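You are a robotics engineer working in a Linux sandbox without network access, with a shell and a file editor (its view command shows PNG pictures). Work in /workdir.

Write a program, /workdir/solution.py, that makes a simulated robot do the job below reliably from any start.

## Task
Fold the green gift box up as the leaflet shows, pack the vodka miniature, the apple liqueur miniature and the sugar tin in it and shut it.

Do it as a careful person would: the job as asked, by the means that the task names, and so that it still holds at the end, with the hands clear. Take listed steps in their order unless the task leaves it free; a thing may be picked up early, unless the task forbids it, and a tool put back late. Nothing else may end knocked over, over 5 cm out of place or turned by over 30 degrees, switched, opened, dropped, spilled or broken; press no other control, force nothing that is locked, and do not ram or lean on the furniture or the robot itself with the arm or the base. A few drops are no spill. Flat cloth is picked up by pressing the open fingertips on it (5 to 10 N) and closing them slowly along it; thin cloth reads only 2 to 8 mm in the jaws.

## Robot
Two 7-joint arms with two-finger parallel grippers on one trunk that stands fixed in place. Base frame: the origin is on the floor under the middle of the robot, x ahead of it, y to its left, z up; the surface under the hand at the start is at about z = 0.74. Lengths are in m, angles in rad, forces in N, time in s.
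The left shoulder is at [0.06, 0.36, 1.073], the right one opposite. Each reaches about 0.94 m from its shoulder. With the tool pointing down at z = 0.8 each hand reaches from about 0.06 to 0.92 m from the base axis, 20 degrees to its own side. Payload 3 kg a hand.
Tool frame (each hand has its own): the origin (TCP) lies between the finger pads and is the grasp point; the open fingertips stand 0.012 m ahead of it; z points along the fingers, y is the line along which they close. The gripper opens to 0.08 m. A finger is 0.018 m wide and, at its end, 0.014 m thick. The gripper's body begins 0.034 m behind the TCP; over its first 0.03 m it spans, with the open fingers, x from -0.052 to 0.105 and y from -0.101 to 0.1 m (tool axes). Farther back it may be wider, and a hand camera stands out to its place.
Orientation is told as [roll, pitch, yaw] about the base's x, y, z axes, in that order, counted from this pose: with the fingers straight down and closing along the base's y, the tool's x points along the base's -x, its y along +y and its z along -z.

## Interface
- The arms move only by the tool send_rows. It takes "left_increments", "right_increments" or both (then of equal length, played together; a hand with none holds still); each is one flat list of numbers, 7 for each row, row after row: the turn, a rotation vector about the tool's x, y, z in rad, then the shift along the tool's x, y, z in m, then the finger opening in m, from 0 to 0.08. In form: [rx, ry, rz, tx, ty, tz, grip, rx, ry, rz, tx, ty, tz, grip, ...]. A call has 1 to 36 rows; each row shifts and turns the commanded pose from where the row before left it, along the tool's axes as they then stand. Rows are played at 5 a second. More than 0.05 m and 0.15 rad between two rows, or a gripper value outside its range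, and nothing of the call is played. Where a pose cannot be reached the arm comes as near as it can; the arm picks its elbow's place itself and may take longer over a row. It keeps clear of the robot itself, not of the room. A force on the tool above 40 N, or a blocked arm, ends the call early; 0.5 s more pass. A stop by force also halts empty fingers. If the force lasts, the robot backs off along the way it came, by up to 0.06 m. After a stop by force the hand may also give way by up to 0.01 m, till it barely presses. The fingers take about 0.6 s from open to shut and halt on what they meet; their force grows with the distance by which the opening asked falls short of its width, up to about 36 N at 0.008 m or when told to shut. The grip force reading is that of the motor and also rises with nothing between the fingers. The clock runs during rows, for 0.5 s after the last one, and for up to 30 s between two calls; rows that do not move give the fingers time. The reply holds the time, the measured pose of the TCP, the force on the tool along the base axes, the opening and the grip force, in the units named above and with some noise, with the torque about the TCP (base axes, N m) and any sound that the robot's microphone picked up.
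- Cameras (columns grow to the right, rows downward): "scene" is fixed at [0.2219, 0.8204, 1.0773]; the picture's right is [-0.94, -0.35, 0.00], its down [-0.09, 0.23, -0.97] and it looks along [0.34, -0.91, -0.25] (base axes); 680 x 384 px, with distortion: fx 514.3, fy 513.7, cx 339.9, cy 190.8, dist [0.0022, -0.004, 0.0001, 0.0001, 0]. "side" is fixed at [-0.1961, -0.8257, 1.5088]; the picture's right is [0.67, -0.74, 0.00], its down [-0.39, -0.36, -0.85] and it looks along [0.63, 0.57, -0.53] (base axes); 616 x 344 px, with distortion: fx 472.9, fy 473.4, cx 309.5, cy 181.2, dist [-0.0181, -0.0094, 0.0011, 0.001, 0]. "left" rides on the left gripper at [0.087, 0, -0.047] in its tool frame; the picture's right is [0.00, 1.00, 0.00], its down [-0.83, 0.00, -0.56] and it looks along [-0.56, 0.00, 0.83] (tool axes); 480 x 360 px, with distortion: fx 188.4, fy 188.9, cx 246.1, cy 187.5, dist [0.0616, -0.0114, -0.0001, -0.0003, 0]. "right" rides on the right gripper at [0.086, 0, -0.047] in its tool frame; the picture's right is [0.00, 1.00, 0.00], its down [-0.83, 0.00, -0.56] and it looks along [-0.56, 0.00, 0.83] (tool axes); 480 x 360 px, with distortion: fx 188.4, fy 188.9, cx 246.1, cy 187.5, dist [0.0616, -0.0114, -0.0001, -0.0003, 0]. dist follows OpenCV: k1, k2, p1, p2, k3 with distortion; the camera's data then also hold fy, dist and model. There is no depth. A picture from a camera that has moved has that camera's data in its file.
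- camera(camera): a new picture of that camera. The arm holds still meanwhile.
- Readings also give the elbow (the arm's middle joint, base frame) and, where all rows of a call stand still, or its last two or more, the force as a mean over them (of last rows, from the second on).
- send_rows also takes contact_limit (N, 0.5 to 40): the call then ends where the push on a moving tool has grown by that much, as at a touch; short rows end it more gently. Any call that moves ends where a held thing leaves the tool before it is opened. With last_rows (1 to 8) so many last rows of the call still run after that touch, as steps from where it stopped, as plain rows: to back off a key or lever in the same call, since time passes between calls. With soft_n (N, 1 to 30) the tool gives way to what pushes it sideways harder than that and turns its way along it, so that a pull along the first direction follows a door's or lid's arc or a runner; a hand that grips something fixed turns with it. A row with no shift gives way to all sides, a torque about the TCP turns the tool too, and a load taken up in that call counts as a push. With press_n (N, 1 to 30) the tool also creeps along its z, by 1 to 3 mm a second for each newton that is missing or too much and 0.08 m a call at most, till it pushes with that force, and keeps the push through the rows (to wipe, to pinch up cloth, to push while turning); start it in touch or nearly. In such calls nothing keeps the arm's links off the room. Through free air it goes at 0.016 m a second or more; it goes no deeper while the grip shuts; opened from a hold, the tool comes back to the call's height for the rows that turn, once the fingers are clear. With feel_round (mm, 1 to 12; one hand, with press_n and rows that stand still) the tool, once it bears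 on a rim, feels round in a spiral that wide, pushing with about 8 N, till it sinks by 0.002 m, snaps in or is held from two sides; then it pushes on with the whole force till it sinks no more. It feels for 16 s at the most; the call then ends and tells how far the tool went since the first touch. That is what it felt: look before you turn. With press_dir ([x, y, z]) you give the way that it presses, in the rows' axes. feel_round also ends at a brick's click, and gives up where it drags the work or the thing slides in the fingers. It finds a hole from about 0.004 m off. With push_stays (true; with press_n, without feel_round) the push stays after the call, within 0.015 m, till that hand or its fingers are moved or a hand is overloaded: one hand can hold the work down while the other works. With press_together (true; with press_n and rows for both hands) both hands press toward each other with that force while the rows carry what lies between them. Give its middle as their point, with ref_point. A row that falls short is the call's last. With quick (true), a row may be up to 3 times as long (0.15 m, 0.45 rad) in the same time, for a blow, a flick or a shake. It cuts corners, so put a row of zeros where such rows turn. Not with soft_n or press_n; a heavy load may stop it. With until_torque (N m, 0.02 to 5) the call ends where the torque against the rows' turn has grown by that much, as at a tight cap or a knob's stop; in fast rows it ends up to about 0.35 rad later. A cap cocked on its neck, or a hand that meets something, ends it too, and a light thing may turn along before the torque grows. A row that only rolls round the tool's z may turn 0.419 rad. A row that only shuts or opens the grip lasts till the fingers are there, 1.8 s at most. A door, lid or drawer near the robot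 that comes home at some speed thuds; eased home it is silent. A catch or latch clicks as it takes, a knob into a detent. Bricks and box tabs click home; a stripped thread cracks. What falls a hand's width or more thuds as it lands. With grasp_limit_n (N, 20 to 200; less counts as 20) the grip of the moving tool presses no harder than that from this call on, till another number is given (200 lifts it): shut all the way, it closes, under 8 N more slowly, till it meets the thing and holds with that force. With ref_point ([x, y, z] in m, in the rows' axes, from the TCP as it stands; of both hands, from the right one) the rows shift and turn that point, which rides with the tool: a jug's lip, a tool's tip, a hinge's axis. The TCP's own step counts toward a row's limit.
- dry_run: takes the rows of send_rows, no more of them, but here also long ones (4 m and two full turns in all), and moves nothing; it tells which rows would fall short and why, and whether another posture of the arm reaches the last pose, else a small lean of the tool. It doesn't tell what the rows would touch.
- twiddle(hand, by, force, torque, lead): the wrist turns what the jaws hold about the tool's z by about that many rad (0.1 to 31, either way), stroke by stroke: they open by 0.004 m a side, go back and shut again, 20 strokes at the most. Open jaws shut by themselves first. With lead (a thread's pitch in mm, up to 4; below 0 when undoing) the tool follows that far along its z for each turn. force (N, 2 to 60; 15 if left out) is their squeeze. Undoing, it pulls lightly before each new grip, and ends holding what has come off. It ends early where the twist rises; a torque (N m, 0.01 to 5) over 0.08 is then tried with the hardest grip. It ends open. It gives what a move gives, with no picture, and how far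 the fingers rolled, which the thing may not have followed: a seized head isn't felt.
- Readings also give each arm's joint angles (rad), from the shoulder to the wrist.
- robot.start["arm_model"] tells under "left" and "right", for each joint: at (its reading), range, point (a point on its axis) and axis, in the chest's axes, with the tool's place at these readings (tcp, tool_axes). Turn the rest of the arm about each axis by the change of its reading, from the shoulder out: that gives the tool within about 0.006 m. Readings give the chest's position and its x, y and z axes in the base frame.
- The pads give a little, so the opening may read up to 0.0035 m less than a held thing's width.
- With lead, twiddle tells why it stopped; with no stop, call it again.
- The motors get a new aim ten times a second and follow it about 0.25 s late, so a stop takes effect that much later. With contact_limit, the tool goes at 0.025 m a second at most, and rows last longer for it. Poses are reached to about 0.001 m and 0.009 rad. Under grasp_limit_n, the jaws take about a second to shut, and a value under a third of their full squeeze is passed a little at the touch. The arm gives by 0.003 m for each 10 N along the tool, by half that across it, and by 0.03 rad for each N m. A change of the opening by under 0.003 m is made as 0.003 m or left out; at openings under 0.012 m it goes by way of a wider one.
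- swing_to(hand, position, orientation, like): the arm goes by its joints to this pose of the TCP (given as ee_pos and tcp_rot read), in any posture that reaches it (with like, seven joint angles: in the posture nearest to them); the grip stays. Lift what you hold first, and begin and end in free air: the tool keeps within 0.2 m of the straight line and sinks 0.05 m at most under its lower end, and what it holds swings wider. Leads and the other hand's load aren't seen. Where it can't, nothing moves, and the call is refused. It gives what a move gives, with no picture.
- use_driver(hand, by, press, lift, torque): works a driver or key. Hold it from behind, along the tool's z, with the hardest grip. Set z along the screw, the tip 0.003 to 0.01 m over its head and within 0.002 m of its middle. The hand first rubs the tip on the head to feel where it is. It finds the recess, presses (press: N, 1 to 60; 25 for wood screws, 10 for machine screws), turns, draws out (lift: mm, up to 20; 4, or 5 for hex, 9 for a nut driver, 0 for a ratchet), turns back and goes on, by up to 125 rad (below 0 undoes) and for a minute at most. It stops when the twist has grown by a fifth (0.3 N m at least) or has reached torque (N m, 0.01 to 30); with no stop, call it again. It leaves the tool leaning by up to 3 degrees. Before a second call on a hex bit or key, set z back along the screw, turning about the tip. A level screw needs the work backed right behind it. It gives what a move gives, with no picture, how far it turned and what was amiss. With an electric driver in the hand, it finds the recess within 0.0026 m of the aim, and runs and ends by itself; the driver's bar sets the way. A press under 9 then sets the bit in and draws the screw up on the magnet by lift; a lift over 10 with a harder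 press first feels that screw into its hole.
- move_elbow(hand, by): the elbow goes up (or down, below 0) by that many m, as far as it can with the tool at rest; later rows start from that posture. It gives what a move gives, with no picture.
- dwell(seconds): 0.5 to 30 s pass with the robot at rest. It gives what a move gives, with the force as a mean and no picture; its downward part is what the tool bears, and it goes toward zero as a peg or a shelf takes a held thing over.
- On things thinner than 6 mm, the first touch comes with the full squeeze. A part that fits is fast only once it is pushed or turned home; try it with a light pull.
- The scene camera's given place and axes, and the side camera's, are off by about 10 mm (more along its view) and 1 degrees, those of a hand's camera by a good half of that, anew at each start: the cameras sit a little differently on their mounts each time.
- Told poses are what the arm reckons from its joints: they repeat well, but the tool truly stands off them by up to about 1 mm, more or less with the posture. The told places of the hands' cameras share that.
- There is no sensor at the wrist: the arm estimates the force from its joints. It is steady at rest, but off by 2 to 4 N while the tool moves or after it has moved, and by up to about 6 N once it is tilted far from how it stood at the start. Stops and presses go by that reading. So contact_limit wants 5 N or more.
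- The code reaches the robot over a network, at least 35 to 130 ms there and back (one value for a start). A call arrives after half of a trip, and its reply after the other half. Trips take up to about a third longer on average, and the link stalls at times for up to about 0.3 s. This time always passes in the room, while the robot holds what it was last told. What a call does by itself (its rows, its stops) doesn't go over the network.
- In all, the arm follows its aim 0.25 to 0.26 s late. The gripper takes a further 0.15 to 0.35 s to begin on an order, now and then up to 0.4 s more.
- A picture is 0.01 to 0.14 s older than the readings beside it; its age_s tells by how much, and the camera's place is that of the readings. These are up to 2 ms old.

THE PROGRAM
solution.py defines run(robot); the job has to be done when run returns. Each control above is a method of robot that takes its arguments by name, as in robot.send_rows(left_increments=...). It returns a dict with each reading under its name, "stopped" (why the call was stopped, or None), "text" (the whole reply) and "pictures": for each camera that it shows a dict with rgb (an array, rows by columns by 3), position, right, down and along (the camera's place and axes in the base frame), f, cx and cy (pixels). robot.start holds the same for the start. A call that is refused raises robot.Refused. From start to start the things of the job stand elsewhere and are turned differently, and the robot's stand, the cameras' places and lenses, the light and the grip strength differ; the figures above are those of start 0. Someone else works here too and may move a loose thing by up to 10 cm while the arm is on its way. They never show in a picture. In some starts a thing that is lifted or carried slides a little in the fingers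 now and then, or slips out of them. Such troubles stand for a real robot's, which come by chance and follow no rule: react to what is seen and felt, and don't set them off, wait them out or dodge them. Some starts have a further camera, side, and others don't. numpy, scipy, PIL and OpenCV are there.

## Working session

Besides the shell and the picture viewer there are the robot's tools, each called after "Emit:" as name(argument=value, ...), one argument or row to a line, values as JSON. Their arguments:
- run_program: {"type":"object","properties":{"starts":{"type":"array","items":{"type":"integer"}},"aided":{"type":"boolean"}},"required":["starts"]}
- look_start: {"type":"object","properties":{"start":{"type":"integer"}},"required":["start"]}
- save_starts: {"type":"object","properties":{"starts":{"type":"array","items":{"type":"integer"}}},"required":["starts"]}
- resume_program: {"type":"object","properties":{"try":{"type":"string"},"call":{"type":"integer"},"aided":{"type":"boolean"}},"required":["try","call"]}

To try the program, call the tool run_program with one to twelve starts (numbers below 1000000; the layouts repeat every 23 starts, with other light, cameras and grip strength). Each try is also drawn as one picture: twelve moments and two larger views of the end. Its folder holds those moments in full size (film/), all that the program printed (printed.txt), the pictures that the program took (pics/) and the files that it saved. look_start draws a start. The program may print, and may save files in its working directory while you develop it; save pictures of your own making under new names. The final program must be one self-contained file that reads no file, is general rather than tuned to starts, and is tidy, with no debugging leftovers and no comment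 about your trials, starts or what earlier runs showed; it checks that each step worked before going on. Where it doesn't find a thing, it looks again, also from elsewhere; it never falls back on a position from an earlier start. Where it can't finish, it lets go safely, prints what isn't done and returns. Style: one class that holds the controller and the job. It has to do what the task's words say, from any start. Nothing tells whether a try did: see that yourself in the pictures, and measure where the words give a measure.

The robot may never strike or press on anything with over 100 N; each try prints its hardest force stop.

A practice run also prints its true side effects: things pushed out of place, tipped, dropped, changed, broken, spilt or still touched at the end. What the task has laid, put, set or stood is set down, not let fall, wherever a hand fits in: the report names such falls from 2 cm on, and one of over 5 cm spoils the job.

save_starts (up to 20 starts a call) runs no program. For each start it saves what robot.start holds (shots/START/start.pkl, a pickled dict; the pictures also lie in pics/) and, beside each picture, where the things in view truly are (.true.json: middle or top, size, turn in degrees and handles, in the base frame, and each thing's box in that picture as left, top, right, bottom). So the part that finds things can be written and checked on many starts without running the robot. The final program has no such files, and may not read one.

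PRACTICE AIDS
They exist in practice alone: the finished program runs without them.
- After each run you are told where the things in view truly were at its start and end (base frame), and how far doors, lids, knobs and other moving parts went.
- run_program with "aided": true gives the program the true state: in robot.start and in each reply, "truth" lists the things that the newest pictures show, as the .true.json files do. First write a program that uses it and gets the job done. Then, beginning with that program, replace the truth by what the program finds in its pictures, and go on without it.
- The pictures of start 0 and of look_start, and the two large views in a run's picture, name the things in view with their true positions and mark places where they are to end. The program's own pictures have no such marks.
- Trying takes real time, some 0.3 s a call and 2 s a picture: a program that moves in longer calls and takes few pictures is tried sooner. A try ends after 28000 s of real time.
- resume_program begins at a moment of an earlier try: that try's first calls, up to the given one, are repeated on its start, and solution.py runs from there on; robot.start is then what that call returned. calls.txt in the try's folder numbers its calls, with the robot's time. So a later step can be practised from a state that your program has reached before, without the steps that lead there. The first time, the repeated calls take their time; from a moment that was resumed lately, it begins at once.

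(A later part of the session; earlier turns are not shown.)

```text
truly, at the start (base frame, m): green gift box middle [0.568, 0.02, 0.741], turned -27.0 degrees; vodka miniature middle [0.467, -0.19, 0.75], turned 92.0 degrees; green gift box inside top [0.57, 0.023, 0.743], turned -27.0 degrees; apple liqueur miniature middle [0.612, -0.195, 0.75], turned -113.0 degrees; sugar tin middle [0.572, 0.376, 0.749], turned -139.0 degrees; green gift box tuck flap middle [0.693, 0.261, 0.741], turned to -0.0 degrees (shut 90.0, open 0.0); green gift box lid middle [0.652, 0.183, 0.741], turned to -0.0 degrees (shut 90.0, open 0.0); green gift box left lid wing middle [0.55, 0.237, 0.741], turned to 0.0 degrees (shut 90.0, open 0.0); green gift box back wall middle [0.61, 0.102, 0.741], turned to -0.0 degrees (shut 90.0, open 0.0); green gift box right lid wing middle [0.755, 0.131, 0.741], turned to 0.0 degrees (shut 90.0, open 0.0); green gift box left back ear middle [0.497, 0.159, 0.741], turned to 0.0 degrees (shut 90.0, open 0.0); green gift box right back ear middle [0.723, 0.042, 0.741], turned to 0.0 degrees (shut 90.0, open 0.0); green gift box front wall middle [0.525, -0.063, 0.741], turned to 0.0 degrees (shut 90.0, open 0.0); green gift box right front ear middle [0.639, -0.12, 0.741], turned to -0.0 degrees (shut 90.0, open 0.0); green gift box left outer wall middle [0.448, 0.081, 0.741], turned to 0.0 degrees (shut 90.0, open 0.0); green gift box left wall top middle [0.417, 0.098, 0.741], turned to 0.0 degrees (shut 90.0, open 0.0)
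truly, at the end (base frame, m): green gift box middle [0.469, 0.106, 0.741], turned -90.0 degrees; vodka miniature middle [0.47, 0.156, 0.753], turned 90.0 degrees; green gift box inside top [0.473, 0.106, 0.743], turned -90.0 degrees; apple liqueur miniature middle [0.472, 0.058, 0.753], turned -88.0 degrees; sugar tin middle [0.469, 0.105, 0.752], turned -139.0 degrees; green gift box left wall top middle [0.469, 0.206, 0.805], turned to 89.1 degrees (shut 90.0, open 0.0); green gift box left outer wall middle [0.469, 0.21, 0.773], turned to 89.6 degrees (shut 90.0, open 0.0); green gift box left lid wing middle [0.469, 0.199, 0.779], turned to 89.1 degrees (shut 90.0, open 0.0); green gift box left front ear middle [0.435, 0.206, 0.772], turned to 89.5 degrees (shut 90.0, open 0.0); green gift box left inner wall middle [0.469, 0.203, 0.774], turned to 90.3 degrees (shut 90.0, open 0.0); green gift box left back ear middle [0.503, 0.206, 0.771], turned to 89.6 degrees (shut 90.0, open 0.0); green gift box lid middle [0.469, 0.106, 0.802], turned to 91.1 degrees (shut 90.0, open 0.0); green gift box right wall top middle [0.469, 0.006, 0.805], turned to 89.1 degrees (shut 90.0, open 0.0); green gift box tuck flap middle [0.41, 0.106, 0.772], turned to 88.5 degrees (shut 90.0, open 0.0); green gift box front wall middle [0.407, 0.106, 0.773], turned to 89.3 degrees (shut 90.0, open 0.0); green gift box back wall middle [0.53, 0.106, 0.773], turned to 91.1 degrees (shut 90.0, open 0.0)
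truly, parts that move: green gift box tuck flap turns from 90 (shut) to 0 (open) degrees: -0 at the start, -1 to 112.3 on the way, 88.5 at the end; green gift box lid turns from 90 (shut) to 0 (open) degrees: -0 at the start, -4.5 to 91.1 on the way, 91.1 at the end; green gift box left lid wing turns from 90 (shut) to 0 (open) degrees: 0 at the start, 0 to 149.8 on the way, 89.1 at the end; green gift box back wall turns from 90 (shut) to 0 (open) degrees: -0 at the start, -0 to 91.9 on the way, 91.1 at the end; green gift box right lid wing turns from 90 (shut) to 0 (open) degrees: 0 at the start, 0 to 151.8 on the way, 89.7 at the end; green gift box left back ear turns from 90 (shut) to 0 (open) degrees: 0 at the start, 0 to 147.1 on the way, 89.6 at the end; green gift box right back ear turns from 90 (shut) to 0 (open) degrees: 0 at the start, 0 to 147.1 on the way, 89.5 at the end; green gift box front wall turns from 90 (shut) to 0 (open) degrees: 0 at the start, 0 to 148.2 on the way, 89.3 at the end
The box is folded, packed and shut.

start 540: the program ran to its end; ended at 1175 s after 542 calls; force stops 0; side effects: none; picture: runs/114_start540/film.png
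truly, at the start (base frame, m): green gift box middle [0.403, 0.173, 0.741], turned -111.0 degrees; vodka miniature middle [0.317, -0.129, 0.75], turned -10.0 degrees; green gift box inside top [0.406, 0.172, 0.743], turned -111.0 degrees; apple liqueur miniature middle [0.438, -0.104, 0.75], turned -62.0 degrees; sugar tin middle [0.524, 0.457, 0.749], turned 175.0 degrees; green gift box right lid wing middle [0.534, -0.001, 0.741], turned to 0.0 degrees (shut 90.0, open 0.0); green gift box right back ear middle [0.442, 0.021, 0.741], turned to 0.0 degrees (shut 90.0, open 0.0); green gift box lid middle [0.575, 0.107, 0.741], turned to -0.0 degrees (shut 90.0, open 0.0); green gift box tuck flap middle [0.656, 0.075, 0.741], turned to -0.0 degrees (shut 90.0, open 0.0); green gift box back wall middle [0.489, 0.14, 0.741], turned to -0.0 degrees (shut 90.0, open 0.0); green gift box right outer wall middle [0.354, 0.047, 0.741], turned to 0.0 degrees (shut 90.0, open 0.0); green gift box right wall top middle [0.341, 0.015, 0.741], turned to 0.0 degrees (shut 90.0, open 0.0); green gift box left front ear middle [0.363, 0.325, 0.741], turned to -0.0 degrees (shut 90.0, open 0.0); green gift box right inner wall middle [0.329, -0.017, 0.741], turned to 0.0 degrees (shut 90.0, open 0.0); green gift box left wall top middle [0.464, 0.332, 0.741], turned to 0.0 degrees (shut 90.0, open 0.0); green gift box left outer wall middle [0.451, 0.299, 0.741], turned to 0.0 degrees (shut 90.0, open 0.0)
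truly, at the end (base frame, m): green gift box middle [0.368, 0.196, 0.784], turned -77.0 degrees; vodka miniature middle [0.317, -0.129, 0.75], turned -10.0 degrees; green gift box inside top [0.371, 0.197, 0.782], turned -77.0 degrees; apple liqueur miniature middle [0.438, -0.104, 0.75], turned -62.0 degrees; sugar tin middle [0.507, 0.544, 0.749], turned 174.0 degrees; green gift box front wall middle [0.343, 0.19, 0.85], turned to 85.2 degrees (shut 90.0, open 0.0); green gift box left front ear middle [0.337, 0.3, 0.833], turned to 71.1 degrees (shut 90.0, open 0.0); green gift box right inner wall middle [0.44, 0.092, 0.833], turned to 64.8 degrees (shut 90.0, open 0.0); green gift box right front ear middle [0.386, 0.096, 0.832], turned to 86.9 degrees (shut 90.0, open 0.0); green gift box right wall top middle [0.435, 0.062, 0.82], turned to 39.7 degrees (shut 90.0, open 0.0); green gift box right outer wall middle [0.412, 0.079, 0.801], turned to 48.3 degrees (shut 90.0, open 0.0); green gift box left outer wall middle [0.336, 0.327, 0.784], turned to 0.1 degrees (shut 90.0, open 0.0); green gift box left back ear middle [0.415, 0.32, 0.768], turned to 69.3 degrees (shut 90.0, open 0.0); green gift box left wall top middle [0.328, 0.361, 0.784], turned to -0.0 degrees (shut 90.0, open 0.0); green gift box right back ear middle [0.464, 0.114, 0.769], turned to 85.4 degrees (shut 90.0, open 0.0); green gift box back wall middle [0.442, 0.214, 0.742], turned to 43.1 degrees (shut 90.0, open 0.0)
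truly, parts that move: green gift box right lid wing turns from 90 (shut) to 0 (open) degrees: 0 at the start, -3.2 to 0 on the way, -1.4 at the end; green gift box right back ear turns from 90 (shut) to 0 (open) degrees: 0 at the start, 0 to 146.2 on the way, 85.4 at the end; green gift box lid turns from 90 (shut) to 0 (open) degrees: -0 at the start, -1.5 to 5.4 on the way, -0.2 at the end; green gift box tuck flap turns from 90 (shut) to 0 (open) degrees: -0 at the start, -0.4 to -0 on the way, -0.4 at the end; green gift box back wall turns from 90 (shut) to 0 (open) degrees: -0 at the start, -0 to 92.2 on the way, 43.1 at the end; green gift box right outer wall turns from 90 (shut) to 0 (open) degrees: 0 at the start, 0 to 90.4 on the way, 48.3 at the end; green gift box right wall top turns from 90 (shut) to 0 (open) degrees: 0 at the start, -0.1 to 78.6 on the way, 39.7 at the end; green gift box left front ear turns from 90 (shut) to 0 (open) degrees: -0 at the start, -29.3 to 145.9 on the way, 71.1 at the end
Could not close the right side: the tabs of the right side did not click in
Could not close the right side: the tabs of the right side did not click in
Could not close the right side: the tabs of the right side did not click in
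Could not close the right side: the tabs of the right side did not click in
Could not close the right side: the box is not clearly seen
Could not close the right side: a pose was out of reach
Could not close the right side: the box is not clearly seen
Could not close the right side: the box is not clearly seen
Could not close the right side: the box is not clearly seen
Not done: close the right side; close the left side; pack the vodka miniature; pack the apple liqueur miniature; pack the sugar tin; bend the right wing; bend the left wing; shut the lid

start 541: the program ran to its end; ended at 969 s after 469 calls; force stops 0; side effects: none; picture: runs/114_start541/film.png
truly, at the start (base frame, m): green gift box middle [0.398, -0.053, 0.741], turned -109.0 degrees; vodka miniature middle [0.39, -0.343, 0.75], turned 102.0 degrees; green gift box inside top [0.401, -0.054, 0.743], turned -109.0 degrees; apple liqueur miniature middle [0.567, -0.289, 0.75], turned -26.0 degrees; sugar tin middle [0.634, 0.282, 0.749], turned -133.0 degrees; green gift box left wall top middle [0.453, 0.108, 0.741], turned to 0.0 degrees (shut 90.0, open 0.0); green gift box left outer wall middle [0.441, 0.075, 0.741], turned to 0.0 degrees (shut 90.0, open 0.0); green gift box left inner wall middle [0.464, 0.14, 0.741], turned to 0.0 degrees (shut 90.0, open 0.0); green gift box left back ear middle [0.526, 0.038, 0.741], turned to 0.0 degrees (shut 90.0, open 0.0); green gift box left front ear middle [0.352, 0.097, 0.741], turned to -0.0 degrees (shut 90.0, open 0.0); green gift box left lid wing middle [0.61, -0.004, 0.741], turned to 0.0 degrees (shut 90.0, open 0.0); green gift box back wall middle [0.486, -0.083, 0.741], turned to -0.0 degrees (shut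 90.0, open 0.0); green gift box right lid wing middle [0.536, -0.222, 0.741], turned to 0.0 degrees (shut 90.0, open 0.0); green gift box right back ear middle [0.443, -0.203, 0.741], turned to 0.0 degrees (shut 90.0, open 0.0); green gift box front wall middle [0.31, -0.023, 0.741], turned to 0.0 degrees (shut 90.0, open 0.0); green gift box lid middle [0.572, -0.113, 0.741], turned to -0.0 degrees (shut 90.0, open 0.0)
truly, at the end (base frame, m): green gift box middle [0.469, 0.025, 0.741], turned -89.0 degrees; vodka miniature middle [0.469, 0.076, 0.753], turned 93.0 degrees; green gift box inside top [0.473, 0.025, 0.743], turned -89.0 degrees; apple liqueur miniature middle [0.47, -0.023, 0.753], turned -90.0 degrees; sugar tin middle [0.468, 0.023, 0.752], turned -132.0 degrees; green gift box left wall top middle [0.468, 0.125, 0.804], turned to 90.9 degrees (shut 90.0, open 0.0); green gift box left outer wall middle [0.468, 0.129, 0.773], turned to 89.6 degrees (shut 90.0, open 0.0); green gift box left lid wing middle [0.469, 0.117, 0.779], turned to 89.5 degrees (shut 90.0, open 0.0); green gift box left front ear middle [0.434, 0.125, 0.772], turned to 89.5 degrees (shut 90.0, open 0.0); green gift box left inner wall middle [0.468, 0.122, 0.773], turned to 88.5 degrees (shut 90.0, open 0.0); green gift box left back ear middle [0.502, 0.126, 0.771], turned to 89.6 degrees (shut 90.0, open 0.0); green gift box lid middle [0.47, 0.025, 0.802], turned to 91.1 degrees (shut 90.0, open 0.0); green gift box right wall top middle [0.471, -0.075, 0.805], turned to 88.5 degrees (shut 90.0, open 0.0); green gift box tuck flap middle [0.41, 0.025, 0.772], turned to 88.5 degrees (shut 90.0, open 0.0); green gift box front wall middle [0.407, 0.025, 0.773], turned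 to 89.2 degrees (shut 90.0, open 0.0); green gift box back wall middle [0.53, 0.026, 0.773], turned to 91.1 degrees (shut 90.0, open 0.0)
truly, parts that move: green gift box left wall top turns from 90 (shut) to 0 (open) degrees: 0 at the start, 0 to 99.1 on the way, 90.9 at the end; green gift box left outer wall turns from 90 (shut) to 0 (open) degrees: 0 at the start, 0 to 90.4 on the way, 89.6 at the end; green gift box left inner wall turns from 90 (shut) to 0 (open) degrees: 0 at the start, 0 to 119.8 on the way, 88.5 at the end; green gift box left back ear turns from 90 (shut) to 0 (open) degrees: 0 at the start, 0 to 147.3 on the way, 89.6 at the end; green gift box left front ear turns from 90 (shut) to 0 (open) degrees: -0 at the start, -35.2 to 145.2 on the way, 89.5 at the end; green gift box left lid wing turns from 90 (shut) to 0 (open) degrees: 0 at the start, 0 to 151.4 on the way, 89.5 at the end; green gift box back wall turns from 90 (shut) to 0 (open) degrees: -0 at the start, -0 to 92.4 on the way, 91.1 at the end; green gift box right lid wing turns from 90 (shut) to 0 (open) degrees: 0 at the start, 0 to 153.6 on the way, 90.8 at the end
Could not pack the apple liqueur miniature: the apple liqueur miniature is no longer where it was
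The box is folded, packed and shut.

start 542: the program ran to its end; ended at 927 s after 458 calls; force stops 0; side effects: none; picture: runs/114_start542/film.png
truly, at the start (base frame, m): green gift box middle [0.52, 0.038, 0.741], turned -85.0 degrees; vodka miniature middle [0.398, -0.221, 0.75], turned 159.0 degrees; green gift box inside top [0.524, 0.038, 0.743], turned -85.0 degrees; apple liqueur miniature middle [0.674, -0.241, 0.75], turned 70.0 degrees; sugar tin middle [0.621, 0.308, 0.749], turned 48.0 degrees; green gift box right inner wall middle [0.539, -0.165, 0.741], turned to 0.0 degrees (shut 90.0, open 0.0); green gift box left inner wall middle [0.501, 0.241, 0.741], turned to 0.0 degrees (shut 90.0, open 0.0); green gift box left wall top middle [0.504, 0.207, 0.741], turned to 0.0 degrees (shut 90.0, open 0.0); green gift box right wall top middle [0.536, -0.131, 0.741], turned to 0.0 degrees (shut 90.0, open 0.0); green gift box left back ear middle [0.6, 0.173, 0.741], turned to 0.0 degrees (shut 90.0, open 0.0); green gift box left outer wall middle [0.508, 0.172, 0.741], turned to 0.0 degrees (shut 90.0, open 0.0); green gift box right outer wall middle [0.532, -0.096, 0.741], turned to 0.0 degrees (shut 90.0, open 0.0); green gift box right front ear middle [0.44, -0.097, 0.741], turned to -0.0 degrees (shut 90.0, open 0.0); green gift box right back ear middle [0.623, -0.08, 0.741], turned to 0.0 degrees (shut 90.0, open 0.0); green gift box left lid wing middle [0.694, 0.17, 0.741], turned to 0.0 degrees (shut 90.0, open 0.0); green gift box left front ear middle [0.417, 0.156, 0.741], turned to -0.0 degrees (shut 90.0, open 0.0)
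truly, at the end (base frame, m): green gift box middle [0.538, 0.023, 0.741], turned -82.0 degrees; green gift box inside top [0.542, 0.024, 0.743], turned -82.0 degrees; apple liqueur miniature middle [0.543, -0.023, 0.753], turned 98.0 degrees; sugar tin middle [0.538, 0.023, 0.752], turned 56.0 degrees; green gift box left wall top middle [0.524, 0.123, 0.805], turned to 88.7 degrees (shut 90.0, open 0.0); green gift box left outer wall middle [0.523, 0.126, 0.773], turned to 89.6 degrees (shut 90.0, open 0.0); green gift box left lid wing middle [0.525, 0.115, 0.779], turned to 89.1 degrees (shut 90.0, open 0.0); green gift box left inner wall middle [0.524, 0.119, 0.774], turned to 90.6 degrees (shut 90.0, open 0.0); green gift box left front ear middle [0.489, 0.118, 0.772], turned to 89.5 degrees (shut 90.0, open 0.0); green gift box left back ear middle [0.557, 0.127, 0.771], turned to 89.6 degrees (shut 90.0, open 0.0); green gift box lid middle [0.538, 0.023, 0.802], turned to 91.1 degrees (shut 90.0, open 0.0); green gift box right wall top middle [0.552, -0.076, 0.805], turned to 89.3 degrees (shut 90.0, open 0.0); green gift box tuck flap middle [0.479, 0.015, 0.772], turned to 88.5 degrees (shut 90.0, open 0.0); green gift box front wall middle [0.476, 0.015, 0.773], turned to 89.2 degrees (shut 90.0, open 0.0); green gift box back wall middle [0.598, 0.032, 0.773], turned to 91.2 degrees (shut 90.0, open 0.0); green gift box right outer wall middle [0.552, -0.079, 0.773], turned to 89.6 degrees (shut 90.0, open 0.0)
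truly, parts that move: green gift box right inner wall turns from 90 (shut) to 0 (open) degrees: 0 at the start, 0 to 111.2 on the way, 90.1 at the end; green gift box left inner wall turns from 90 (shut) to 0 (open) degrees: 0 at the start, 0 to 112.1 on the way, 90.6 at the end; green gift box left wall top turns from 90 (shut) to 0 (open) degrees: 0 at the start, 0 to 99 on the way, 88.7 at the end; green gift box right wall top turns from 90 (shut) to 0 (open) degrees: 0 at the start, 0 to 99.4 on the way, 89.3 at the end; green gift box left back ear turns from 90 (shut) to 0 (open) degrees: 0 at the start, 0 to 147.6 on the way, 89.6 at the end; green gift box left outer wall turns from 90 (shut) to 0 (open) degrees: 0 at the start, 0 to 90.4 on the way, 89.6 at the end; green gift box right outer wall turns from 90 (shut) to 0 (open) degrees: 0 at the start, 0 to 90.4 on the way, 89.6 at the end; green gift box right front ear turns from 90 (shut) to 0 (open) degrees: -0 at the start, -29.3 to 145.9 on the way, 89.5 at the end
The box is folded, packed and shut.
```

```bash
cd /workdir && md5sum solution.py dev/solution_v14.py && cat runs/114_start540/printed.txt && wc -l runs/114_start540/calls.txt && ls runs/114_start540 && cat dev/pc.py && cat dev/peek.py && cat st.sh
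```

```text
10ec0aee4f9e1a2d94779be3af0ab9b8  solution.py
10ec0aee4f9e1a2d94779be3af0ab9b8  dev/solution_v14.py
Could not close the right side: the tabs of the right side did not click in
Could not close the right side: the tabs of the right side did not click in
Could not close the right side: the tabs of the right side did not click in
Could not close the right side: the tabs of the right side did not click in
Could not close the right side: the box is not clearly seen
Could not close the right side: a pose was out of reach
Could not close the right side: the box is not clearly seen
Could not close the right side: the box is not clearly seen
Could not close the right side: the box is not clearly seen
Not done: close the right side; close the left side; pack the vodka miniature; pack the apple liqueur miniature; pack the sugar tin; bend the right wing; bend the left wing; shut the lid
542 runs/114_start540/calls.txt
calls.txt
film
film.png
pics
printed.txt
solution.py
"""python3 dev/pc.py RUN call call ... : the pictures of these calls"""
import cv2,glob,sys,numpy as np
d=glob.glob('/workdir/runs/'+sys.argv[1])[0]
ns=[int(l.split()[0]) for l in open(d+'/calls.txt') if 'camera' in l]
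fs=[f for f in sorted(glob.glob(d+'/pics/*.png'),key=lambda f:int(f.split('/')[-1].split('_')[0])) if '/000_' not in f]
m=dict(zip(ns[::-1],fs[::-1])); ims=[]
for n in map(int,sys.argv[2:]):
    im=cv2.resize(cv2.imread(m[n]),(320,240)); cv2.putText(im,f'{n} '+m[n].split('_')[-1],(3,14),0,0.5,(0,0,255),1); ims.append(im)
while len(ims)%4 and len(ims)>4: ims.append(ims[0]*0)
cv2.imwrite('/workdir/v/m.png',np.vstack([np.hstack(ims[i:i+4]) for i in range(0,len(ims),4)]))
def show(robot, s):
    print(s.get('stopped'), [round(v, 4) for v in s['right_ee_pos']], s['right_tcp_rot'], s['right_grip_width'], s['right_gripper_force'], s['right_ft_force'], s['right_torque'])
    r = robot.camera(camera='right')
    t = r['truth']
    for x in (t if isinstance(t, list) else [t]):
        if 'vodka' in str(x)[:200]: print(str(x)[:400])

def run(robot):
    show(robot, robot.start)
#!/bin/bash
# usage: [UNTIL=n] [TRUST=1] [FAILS=n] ./st.sh [run step_done]   (practice build);  ./st.sh final  (clean build)
cd /workdir
if [ "$1" = final ]; then cat dev/vis.py dev/main.py > solution.py; exit; fi
python3 - "$@" <<'PY'
import sys, glob, base64, pickle, os
res = 'None'
if len(sys.argv) > 2:
    f = glob.glob(f'runs/{sys.argv[1]}/**/after_{sys.argv[2]}.pkl', recursive=True)[0]
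    raw = open(f, 'rb').read(); res = repr(base64.b64encode(raw).decode()); print('resume', f.split('/')[1], 'call', pickle.loads(raw)['n'])
src = open('dev/vis.py').read() + open('dev/main.py').read().split('\n\ndef run(robot):')[0]
g = os.environ.get
open('solution.py', 'w').write(src + open('dev/wrap.py').read() + f"\nRESUME = {res}\nUNTIL = {g('UNTIL')}\nTRUST = {g('TRUST', 0)}\nFAILS = {g('FAILS', 99)}\n")
PY
```

```bash
cd /workdir && wc -l dev/main.py dev/vis.py && grep -n "    def \|^def \|^class " dev/main.py dev/vis.py
```

```text
  945 dev/main.py
  637 dev/vis.py
 1582 total
dev/main.py:5:def watching(side):
dev/main.py:9:def corner(side, x, y, z):
dev/main.py:14:def front_grip(side, x, z=51.5):
dev/main.py:18:def front_edge(side, x, angle, radius, below):
dev/main.py:24:def scoop(x, z, lean, y=190.0, roll=0.0):
dev/main.py:29:def wing_grip(wall, out=0.0):
dev/main.py:33:def fingertips_on(place, axes):
dev/main.py:38:def behind_back_ear(side, wall, angle):
dev/main.py:47:def ear_grip(wall, ear, out=0.0):
dev/main.py:52:def astride(side, lean, z=37.0):
dev/main.py:57:def on_inner_wall(wall, top, along):
dev/main.py:63:def grips_on(name, leaning):
dev/main.py:75:def rows_between(A, B):
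dev/main.py:79:class Trouble(Exception):
dev/main.py:83:class GiftBox:
dev/main.py:84:    def __init__(self, robot):
dev/main.py:96:    def box(self):
dev/main.py:101:    def call(self, control, **args):
dev/main.py:110:    def measured(self, hand):
dev/main.py:114:    def width(self, hand):
dev/main.py:117:    def local(self, hand):
dev/main.py:120:    def play(self, ways, jaws=None, speed=200.0, **options):
dev/main.py:137:    def send(self, rows, **options):
dev/main.py:162:    def move(self, hand, *way, jaws=None, speed=200.0):
dev/main.py:166:    def swing(self, hand, T):
dev/main.py:184:    def fly(self, hand, T):
dev/main.py:190:    def come_in(self, side, T, jaws=None):
dev/main.py:197:    def pinch(self, hand, name, thickness=3.0):
dev/main.py:202:    def check_grip(self, hand, thickness):
dev/main.py:206:    def touch_down(self, hand, T):
dev/main.py:211:    def let_go(self, hand, width=30.0, rise=0.0):
dev/main.py:217:    def wait(self, seconds):
dev/main.py:222:    def back_off(self):
dev/main.py:239:    def views(self, *hands):
dev/main.py:243:    def overview(self, number=0):
dev/main.py:252:    def look(self, *changed, views=None):
dev/main.py:261:    def angle(self, name):
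dev/main.py:264:    def panel(self, name, **angles):
dev/main.py:268:    def hover(self, poses, jaws=None):
dev/main.py:276:    def watch(self, *changed):
dev/main.py:286:    def spot(self, name, views, z=0.0):
dev/main.py:293:    def seek(self, name):
dev/main.py:297:    def survey(self):
dev/main.py:317:    def hub(self):
dev/main.py:320:    def drag_to(self, goal):
dev/main.py:322:        def fingers(place, z):
dev/main.py:344:    def lay_out(self):
dev/main.py:359:    def crease(self, name, least, wanted, overbend, bent_along=()):
dev/main.py:373:    def pry_front(self):
dev/main.py:375:        def stop(y, z):
dev/main.py:391:    def overbend_front(self, target):
dev/main.py:392:        def press(z):
dev/main.py:395:        def behind(angle):
dev/main.py:409:    def stand_back(self):
dev/main.py:412:    def raise_front(self):
dev/main.py:421:    def hold_front(self, side, x=25.0):
dev/main.py:429:    def leave_front(self, side):
dev/main.py:433:    def take_wing(self):
dev/main.py:444:    def fold_back(self):
dev/main.py:461:    def raise_back(self, *changed):
dev/main.py:466:    def overbend_back_ear(self, side, target):
dev/main.py:474:    def overbend_front_ear(self, side, target):
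dev/main.py:475:        def at(angle, z=42.0):
dev/main.py:486:    def fold_ears(self, side):
dev/main.py:497:    def start_side(self, side):
dev/main.py:499:        def at(angle):
dev/main.py:517:    def hold_back(self):
dev/main.py:534:    def roll_side(self, side):
dev/main.py:536:        def finger(x, z, width, lean, back=0.0):
dev/main.py:539:        def push(wall, top):
dev/main.py:543:        def shove(x):
dev/main.py:562:    def latch_side(self, side):
dev/main.py:582:    def seat_side(self, side):
dev/main.py:596:    def roll_right_side(self):
dev/main.py:606:    def roll_left_side(self):
dev/main.py:614:    def close_side(self, hand, roll):
dev/main.py:624:    def card(self):
dev/main.py:628:    def best_hold(self, name, holds, jaws=64):
dev/main.py:631:        def rating(hold):
dev/main.py:641:    def come_over(self, name, holds, jaws=64):
dev/main.py:651:    def pick(self, name, leaning=False):
dev/main.py:670:    def grasp(self, hand, name, down):
dev/main.py:683:    def lay_flat(self, hand, name):
dev/main.py:692:    def in_hand(self, hand, held):
dev/main.py:699:    def set_down(self, hand, held, place, axes, lowest):
dev/main.py:711:    def draw_out(self, name):
dev/main.py:728:    def slide_box(self, by):
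dev/main.py:743:    def put_aside(self, name, keep_off, distance):
dev/main.py:760:    def in_box(self, name):
dev/main.py:763:    def packed(self, name):
dev/main.py:766:    def free_slot(self, name):
dev/main.py:771:    def pack(self, name):
dev/main.py:779:    def put_in(self, name):
dev/main.py:798:    def tuck_grip(self, side, out=0.0, **angles):
dev/main.py:801:    def hold_tuck(self, side):
dev/main.py:809:    def overbend_wing(self, side, target):
dev/main.py:810:        def at(angle):
dev/main.py:820:    def fold_wing(self, side):
dev/main.py:827:    def hold_wall(self):
dev/main.py:832:    def leave_wall(self):
dev/main.py:835:    def overbend_tuck(self, target):
dev/main.py:837:        def at(angle, out=0.0):
dev/main.py:849:    def open_lid(self):
dev/main.py:851:        def at(lid):
dev/main.py:866:    def on_lid(self, lid, tilt, width, reach=49.0):
dev/main.py:870:    def tuck_in(self):
dev/main.py:872:        def wedge(lid):
dev/main.py:894:    def shut_lid(self):
dev/main.py:916:    def agenda(self):
dev/main.py:925:    def attempt(self, what, step):
dev/main.py:937:    def run(self):
dev/main.py:944:def run(robot):
dev/vis.py:25:def turn(axis, degrees):
dev/vis.py:29:def rx(degrees):
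dev/vis.py:33:def ry(degrees):
dev/vis.py:37:def rz(degrees):
dev/vis.py:41:def pose(place, axes=np.eye(3), point=(0, 0, 0)):
dev/vis.py:49:def hinge(point, axes):
dev/vis.py:53:def shift(x=0.0, y=0.0, z=0.0):
dev/vis.py:57:def on_table(x, y, yaw):
dev/vis.py:61:def yaw_of(T):
dev/vis.py:65:def raised(T, z):
dev/vis.py:69:def moved(T, points):
dev/vis.py:73:def inverse(T):
dev/vis.py:77:def twist(A, B):
dev/vis.py:81:def apart(A, B, radius=0.0):
dev/vis.py:86:def blend(A, B, s):
dev/vis.py:90:def polar(degrees):
dev/vis.py:94:def wrap(degrees):
dev/vis.py:98:def steps(a, b, size):
dev/vis.py:102:def at_height(points, z):
dev/vis.py:106:def hand_of(side):
dev/vis.py:110:def outward(side, lean=0.0):
dev/vis.py:121:def both(half):
dev/vis.py:125:def across(half):
dev/vis.py:129:def cut_blank():
dev/vis.py:157:def panel_poses(shape):
dev/vis.py:165:def placed(shape):
dev/vis.py:169:def sides_of(outline):
dev/vis.py:179:def within(panel, points, margin=0.0):
dev/vis.py:184:def rim_points():
dev/vis.py:202:def eye_of(view, shape):
dev/vis.py:208:def project(view, eye, points):
dev/vis.py:215:def sample(image, pixels):
dev/vis.py:219:def in_frame(view, pixels, margin=4):
dev/vis.py:223:def hand_parts(width):
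dev/vis.py:232:def behind_hands(view, eye, points):
dev/vis.py:244:def crossing(panel, P, eye, points):
dev/vis.py:252:def edges_in(view, shape):
dev/vis.py:281:def find_edges(view, pixel, normal, backed, reach):
dev/vis.py:301:def fit(views, guess, doubt, reaches=(10, 7, 5, 3, 2, 2)):
dev/vis.py:328:def make_view(name, picture, hands):
dev/vis.py:337:def climb(score, starts, strides, rounds=5):
dev/vis.py:350:def silhouette(size, polygons):
dev/vis.py:357:def is_green(view):
dev/vis.py:361:def ground(view, eye, z=0.0):
dev/vis.py:373:def blocks(mask):
dev/vis.py:377:def outlines_of(shape):
dev/vis.py:381:def search(views, shape, outlines, masks, xs, yaws, penalty=1.0):
dev/vis.py:387:    def score(place):
dev/vis.py:396:def search_box(views, shape, yaws=range(-270, 90, 30)):
dev/vis.py:401:def calibrate(views, shape):
dev/vis.py:407:def track(views, shape, loose, changed):
dev/vis.py:409:    def best(fits):
dev/vis.py:412:    def follow(guess):
dev/vis.py:432:def find_table(views, shape):
dev/vis.py:440:    def best_edge(frame, offsets, span):
dev/vis.py:454:def on_top(table, points):
dev/vis.py:459:def table_colour(views, shape, table):
dev/vis.py:469:def tinted(view, white, hues, saturation):
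dev/vis.py:477:def find_leaflet(views, shape, whites):
dev/vis.py:488:def prism(outline, low, high):
dev/vis.py:506:def glare_in(view, white, colour):
dev/vis.py:512:def colour_of(gift, view, white, points, caps):
dev/vis.py:520:def fit_gift(gift, views, shape, whites, posed, starts, strides, caps=()):
dev/vis.py:532:    def covered(values):
dev/vis.py:543:def find_gift(gift, views, shape, table, whites, z=0.0, caps=()):
dev/vis.py:569:def gaps(places, points):
dev/vis.py:577:def along_route(route):
dev/vis.py:581:def plan_route(start, table, leaflet, gifts):
dev/vis.py:586:    def overhang(places, points):
dev/vis.py:590:    def bother(name):
dev/vis.py:601:    def in_the_way(places):
dev/vis.py:605:    def effort(route):
dev/vis.py:617:def clearance(T, width, points):
dev/vis.py:622:def eased(hand, T):
dev/vis.py:629:def inward_yaw(hand, T):
dev/vis.py:633:def strain(hand, T):
```

```bash
cd /workdir && sed -n 1,300p dev/main.py
```

```text
# ---------------------------------------------------------------------- hand poses, in the box's frame unless said otherwise

def watching(side):
    return pose((side * 225, -10, 170), outward(side, 18))


def corner(side, x, y, z):
    """The shut fingers, leaning outward, with the inner edge of their tips at this place."""
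    return pose((side * x, y, z), outward(side, 25), (-9, 0, 12))


def front_grip(side, x, z=51.5):
    return pose((side * x, -61.6, z), outward(side))


def front_edge(side, x, angle, radius, below):
    """Jaws 44 mm apart, with the back of one fingertip this far below the front wall's middle plane."""
    c, s = polar(angle)
    return pose((side * x, -61.6 - radius * c - below * s, 1.5 + radius * s - below * c), outward(side), (0, -side * 36, 12))


def scoop(x, z, lean, y=190.0, roll=0.0):
    """The open jaws, leaning to the left, with the tip of the lower pad at this place."""
    return pose((-x, y, z), rx(roll) @ ry(-lean) @ ALONG, (0, 40, 12))


def wing_grip(wall, out=0.0):
    return panel_poses({'back': wall, 'lid': -3, 'left wing': 8})['left wing'] @ pose((-122 - out, 195, 1.5), ry(-90) @ ALONG)


def fingertips_on(place, axes):
    """The shut fingers with these axes, their tips touching a place on a panel from its outside."""
    return pose(place[:3, 3] - place[:3, 2] * (np.abs(place[:3, 2] @ axes[:, :2]) @ (9, 14)), axes, (0, 0, 12))


def behind_back_ear(side, wall, angle):
    """The hand keeps clear of the wing, and its fingertips end near the ear's foot, where they do not push the wall over."""
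    yaw, lean, roll, radius, height = (np.interp(angle, (-10, 15, 55, 95, 145), values) for values in (
        (0, 5, 45, 45, 50), (23, 27, 26, 20, 20), (6, 2, 0, 0, 0), (58, 53, 46, 45, 45), (46, 36, 28, 20, 18)))
    ear = hand_of(side) + ' back ear'
    place = panel_poses({'back': wall, ear: angle})[ear] @ shift(side * (100 + radius), 61.6 + height)
    return raised(fingertips_on(place, rz(-side * yaw) @ rx(roll) @ outward(side, lean)), 27)


def ear_grip(wall, ear, out=0.0):
    grip = pose((-100, 97.6, 43.5), rx(-60) @ ALONG, (0, 0, out))
    return hinge((0, 61.6, 1.5), rx(wall)) @ hinge((-100, 0, 1.5), ry(ear - 90)) @ grip


def astride(side, lean, z=37.0):
    """The jaws on both faces of a rolled side."""
    return pose((side * 98.5, 0, z), ry(side * lean) @ ALONG)


def on_inner_wall(wall, top, along):
    """A point on the outside of the inner wall, with the outer wall and both top creases at these angles."""
    inner = polar(wall + 2 * top)
    return (103.4, 1.5) + 62.9 * polar(wall) + 6.8 * polar(wall + top) + along * inner + 1.5 * np.array([inner[1], -inner[0]])


def grips_on(name, leaning):
    """The grips on a gift in its own frame, each with its lowest fingertip corner just off the table or higher."""
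    leans = product((0, -13, 13), (0, -20, 20)) if leaning else [(0, 0)]
    grips = [grip @ pose((0, 0, 0), rx(roll) @ ry(pitch)) for roll, pitch in leans for grip in GIFTS[name].form.grips]
    return [raised(grip, np.abs(grip[2, :3]) @ (9, 46, 13)) for grip in grips]


KEPT = 0.6  # the share of a fold that a crease keeps once it has been held for some seconds
GIFT_THICKNESS = 19.5
LOOKOUTS = ((420, 230, 380, 14), (470, 190, 340, 0), (560, 320, 340, 20), (440, 420, 340, 25))


def rows_between(A, B):
    return max(apart(A, B) / 45, np.linalg.norm(twist(A, B)) / 0.135)


class Trouble(Exception):
    pass


class GiftBox:
    def __init__(self, robot):
        self.robot = robot
        self.state = dict(robot.start)
        self.aim = {h: self.measured(h) for h in HANDS}
        self.jaws = {h: 80.0 for h in HANDS}
        self.holding = {}
        self.clicks = self.setbacks = self.slid = 0
        self.shape, self.loose = {}, []
        self.table = self.leaflet = None
        self.whites, self.gifts = {}, {}

    @property
    def box(self):
        return on_table(*(self.shape[k] for k in PLACE))

    # ------------------------------------------------------------------ control

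    def call(self, control, **args):
        try:
            reply = getattr(self.robot, control)(**args)
        except self.robot.Refused as refusal:
            raise Trouble(str(refusal))
        self.state.update(reply)
        self.clicks += reply.get('text', '').count('click')
        return reply

    def measured(self, hand):
        axes = Rotation.from_euler('xyz', self.state[hand + '_tcp_rot']).as_matrix() @ DOWN
        return pose(np.array(self.state[hand + '_ee_pos']) * 1e3, axes)

    def width(self, hand):
        return self.state[hand + '_grip_width'] * 1e3

    def local(self, hand):
        return inverse(self.box) @ self.aim[hand]

    def play(self, ways, jaws=None, speed=200.0, **options):
        """Takes the hands through their poses (base frame) together, easing in and out."""
        count = max(len(way) for way in ways.values())
        ways = {h: [self.aim[h]] + way + way[-1:] * (count - len(way)) for h, way in ways.items()}
        widths = {h: np.broadcast_to((jaws or {}).get(h, self.jaws[h]), count) for h in ways}
        length = [max(rows_between(w[i], w[i + 1]) for w in ways.values()) for i in range(count)]
        rows = []
        for i in range(count):
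            before, after, marks = sum(length[:i]), sum(length[i + 1:]), [0.0]
            while len(marks) == 1 or marks[-1] < length[i] - 1e-9:
                starting = np.sqrt(0.44 * (before + marks[-1])) + 0.16
                ending = max(np.sqrt(0.44 * (length[i] - marks[-1] + after)) - 0.22, 0.06)
                marks.append(marks[-1] + min(speed / 225, 1.0, starting, ending))
            rows += [{h: (eased(h, blend(w[i], w[i + 1], m / marks[-1])), widths[h][i]) for h, w in ways.items()} for m in marks[1:]]
        while rows:
            rows = rows[self.send(rows[:36], **options):]

    def send(self, rows, **options):
        """Plays one call's rows and returns how many of them are done. A row on the way may fall short, the last one hardly."""
        args = {h + '_increments': [] for h in rows[0]}
        for row in rows:
            for h, (T, width) in row.items():
                T = blend(self.aim[h], T, 1.1 / max(rows_between(self.aim[h], T), 1.1))
                step = self.aim[h][:3, :3].T @ (T[:3, 3] - self.aim[h][:3, 3])
                args[h + '_increments'] += [float(v) for v in (*twist(self.aim[h], T), *step / 1e3, width / 1e3)]
                self.aim[h], self.jaws[h] = T, width
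        reply = self.call('send_rows', **args, **options)
        why, short = reply['stopped'], re.search(r'out of reach.*?row (\d+)', reply['text'])
        for h in HANDS:  # an arm that stays further off its aim than its load explains goes on from where it is
            if why or short or apart(self.measured(h), self.aim[h], 100) > 5 + 0.7 * np.linalg.norm(self.state[h + '_ft_force']):
                self.aim[h] = self.measured(h)
        if why:
            brushed = re.search(r'row (\d+) \((\w+) hand\).*left the tool', why)
            if not brushed or brushed[2] in self.holding:
                raise Trouble(why)
            return max(int(brushed[1]) - 1, 1)
        if short and int(short[1]) < len(rows):
            return int(short[1])
        if any(apart(self.measured(h), T) > 15 for h, (T, _) in rows[-1].items()):
            raise Trouble('a pose was out of reach')
        return len(rows)

    def move(self, hand, *way, jaws=None, speed=200.0):
        """Takes one hand through poses given in the box's frame."""
        self.play({hand: [self.box @ T for T in way] or [self.aim[hand]]}, {} if jaws is None else {hand: jaws}, speed)

    def swing(self, hand, T):
        """Goes to a pose in free air. The elbow turns away from the other arm, or up if the hand is to lie flat.
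        A large change of posture is made in stages, so that the hand keeps to the straight line."""
        start, joints = self.aim[hand], np.array(self.state[hand + '_joint angles'])
        elbow_out = (-0.8, 1.1, 1.15, 2.3, -1.35, 0.65, 0.9 - np.radians(inward_yaw(hand, T)))
        change = (elbow_out if T[2, 2] < -0.6 else (-1.5, 0.3, 1.4, 2.5, 1.1, 0.8, -1.0)) - joints
        for share in (1 / 3, 2 / 3, 1) if abs(change[4]) > 1.6 else (1,):
            via = eased(hand, blend(start, T, share))
            rpy = Rotation.from_matrix(via[:3, :3] @ DOWN).as_euler('xyz')
            try:
                reply = self.call('swing_to', hand=hand, position=(via[:3, 3] / 1e3).tolist(), orientation=rpy.tolist(),
                                  like=(joints + share * change).tolist())
            except Trouble:
                return self.play({hand: [T]})
            if reply['stopped']:
                raise Trouble(reply['stopped'])
            self.aim[hand] = via

    def fly(self, hand, T):
        """Rises above everything on the table and swings to a pose up there."""
        if self.aim[hand][2, 3] < TABLE + 320:
            self.play({hand: [raised(self.aim[hand], TABLE + 330)]})
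        self.swing(hand, raised(T, TABLE + 330))

    def come_in(self, side, T, jaws=None):
        """Steps aside from the box, turns the hand there and comes back from that side to a pose in free air."""
        hand, here, aside = hand_of(side), self.local(hand_of(side)), (side * 290, np.clip(T[1, 3], -10, 80))
        self.move(hand, raised(here, 150), pose((side * 290, np.clip(here[1, 3], -10, 80), max(here[2, 3], 170)), here[:3, :3]))
        self.swing(hand, self.box @ pose((*aside, max(T[2, 3], 170)), T[:3, :3]))
        self.move(hand, raised(T, 150), T, jaws=jaws)

    def pinch(self, hand, name, thickness=3.0):
        self.move(hand, jaws=0)
        self.holding[hand] = name
        self.check_grip(hand, thickness)

    def check_grip(self, hand, thickness):
        if abs(self.width(hand) - thickness) > 1.5 + thickness / 10:
            raise Trouble(f'the {self.holding[hand]} is not between the fingers')

    def touch_down(self, hand, T):
        """Goes slowly to a pose, or as far as the first touch."""
        with suppress(Trouble):
            self.play({hand: [T]}, speed=25, contact_limit=12.0)

    def let_go(self, hand, width=30.0, rise=0.0):
        self.holding.pop(hand, None)
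        self.play({hand: [self.aim[hand]]}, {hand: width})
        if rise:
            self.play({hand: [shift(z=rise) @ self.aim[hand]]})

    def wait(self, seconds):
        why = self.call('dwell', seconds=float(seconds))['stopped']
        if why:
            raise Trouble(why)

    def back_off(self):
        """Sets down what the hands carry, lets go of everything and draws them out of the work, last the one that steadies the box."""
        if any(name in GIFTS for name in self.holding.values()):
            self.call('dwell', seconds=1.0)  # jaws that have lost a gift take a moment to shut
        self.aim = {h: self.measured(h) for h in HANDS}
        for hand in sorted(HANDS[::-1], key=lambda hand: self.holding.get(hand) == 'front wall'):
            if self.holding.get(hand) in GIFTS and self.width(hand) > 15:
                self.touch_down(hand, shift(z=TABLE + 15 - self.aim[hand][2, 3]) @ self.aim[hand])
            with suppress(Trouble):
                if self.width(hand) > self.jaws[hand] + 1 or hand in self.holding:
                    self.let_go(hand, min(self.width(hand) + 20, 80))
                if self.aim[hand][2, 3] < TABLE + 260:
                    out = self.aim[hand] @ shift(z=-60)
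                    self.play({hand: [out, raised(out, TABLE + 150)]}, speed=120)

    # ------------------------------------------------------------------ looking

    def views(self, *hands):
        pictures = {h: self.call('camera', camera=h)['pictures'][h] for h in hands or HANDS}
        return [make_view(h, picture, {g: (self.measured(g), self.width(g)) for g in HANDS}) for h, picture in pictures.items()]

    def overview(self, number=0):
        """Looks at the whole table with both hands, from another place after each setback."""
        x, y, z, lean = LOOKOUTS[(number + self.setbacks) % len(LOOKOUTS)]
        for side in sorted(SIDES, key=lambda side: -side * self.aim[hand_of(side)][1, 3]):
            self.fly(hand_of(side), pose((x, -side * y, TABLE + z), ry(lean) @ DOWN))
        if min(self.jaws.values()) < 80:
            self.play({h: [self.aim[h]] for h in HANDS}, dict.fromkeys(HANDS, 80))
        return self.views()

    def look(self, *changed, views=None):
        """Brings the box's place and creases up to date. Returns how far the box has moved."""
        self.loose += [name for name in changed if name not in self.loose]
        result, before = track(views or self.views(), self.shape, self.loose, changed), self.box
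        if result.share < 0.4:
            raise Trouble('the box is not clearly seen')
        self.shape = result.shape
        return apart(before, self.box, 100)

    def angle(self, name):
        return self.shape.get(name, 0.0)

    def panel(self, name, **angles):
        """A panel's pose in the box's frame, with some creases at other angles than they have now."""
        return panel_poses({**self.shape, **angles})[name]

    def hover(self, poses, jaws=None):
        """Brings the hands to poses near the box, and follows it if it is no longer where it was."""
        for _ in range(3):
            self.play({h: [self.box @ T] for h, T in poses.items()}, jaws)
            if self.look() < 12:
                return
        raise Trouble('the box does not stay in its place')

    def watch(self, *changed):
        for side in SIDES:
            if hand_of(side) not in self.holding:
                self.come_in(side, shift(z=110 if side > 0 and 'lid' in changed else 0) @ watching(side), jaws=80)
        try:
            self.look(*changed)
        except Trouble:
            self.look(*changed, views=self.overview())
            raise

    def spot(self, name, views, z=0.0):
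        caps = [moved(T, cap).mean(0) for other, T in self.gifts.items() if other != name for cap in GIFTS[other].form.caps]
        found = find_gift(GIFTS[name], views, self.shape, self.table, self.whites, z, caps)
        if found is not None:
            self.gifts[name] = found
        return found is not None

    def seek(self, name):
        if not any(self.spot(name, self.overview(number)) for number in range(len(LOOKOUTS))):
            raise Trouble(f'the {name} is nowhere to be seen')

    def survey(self):
        """Finds everything on the table, and calibrates both hand cameras on the flat blank."""
        views = self.overview() + self.overview(1)
        shape = search_box(views, {})
```

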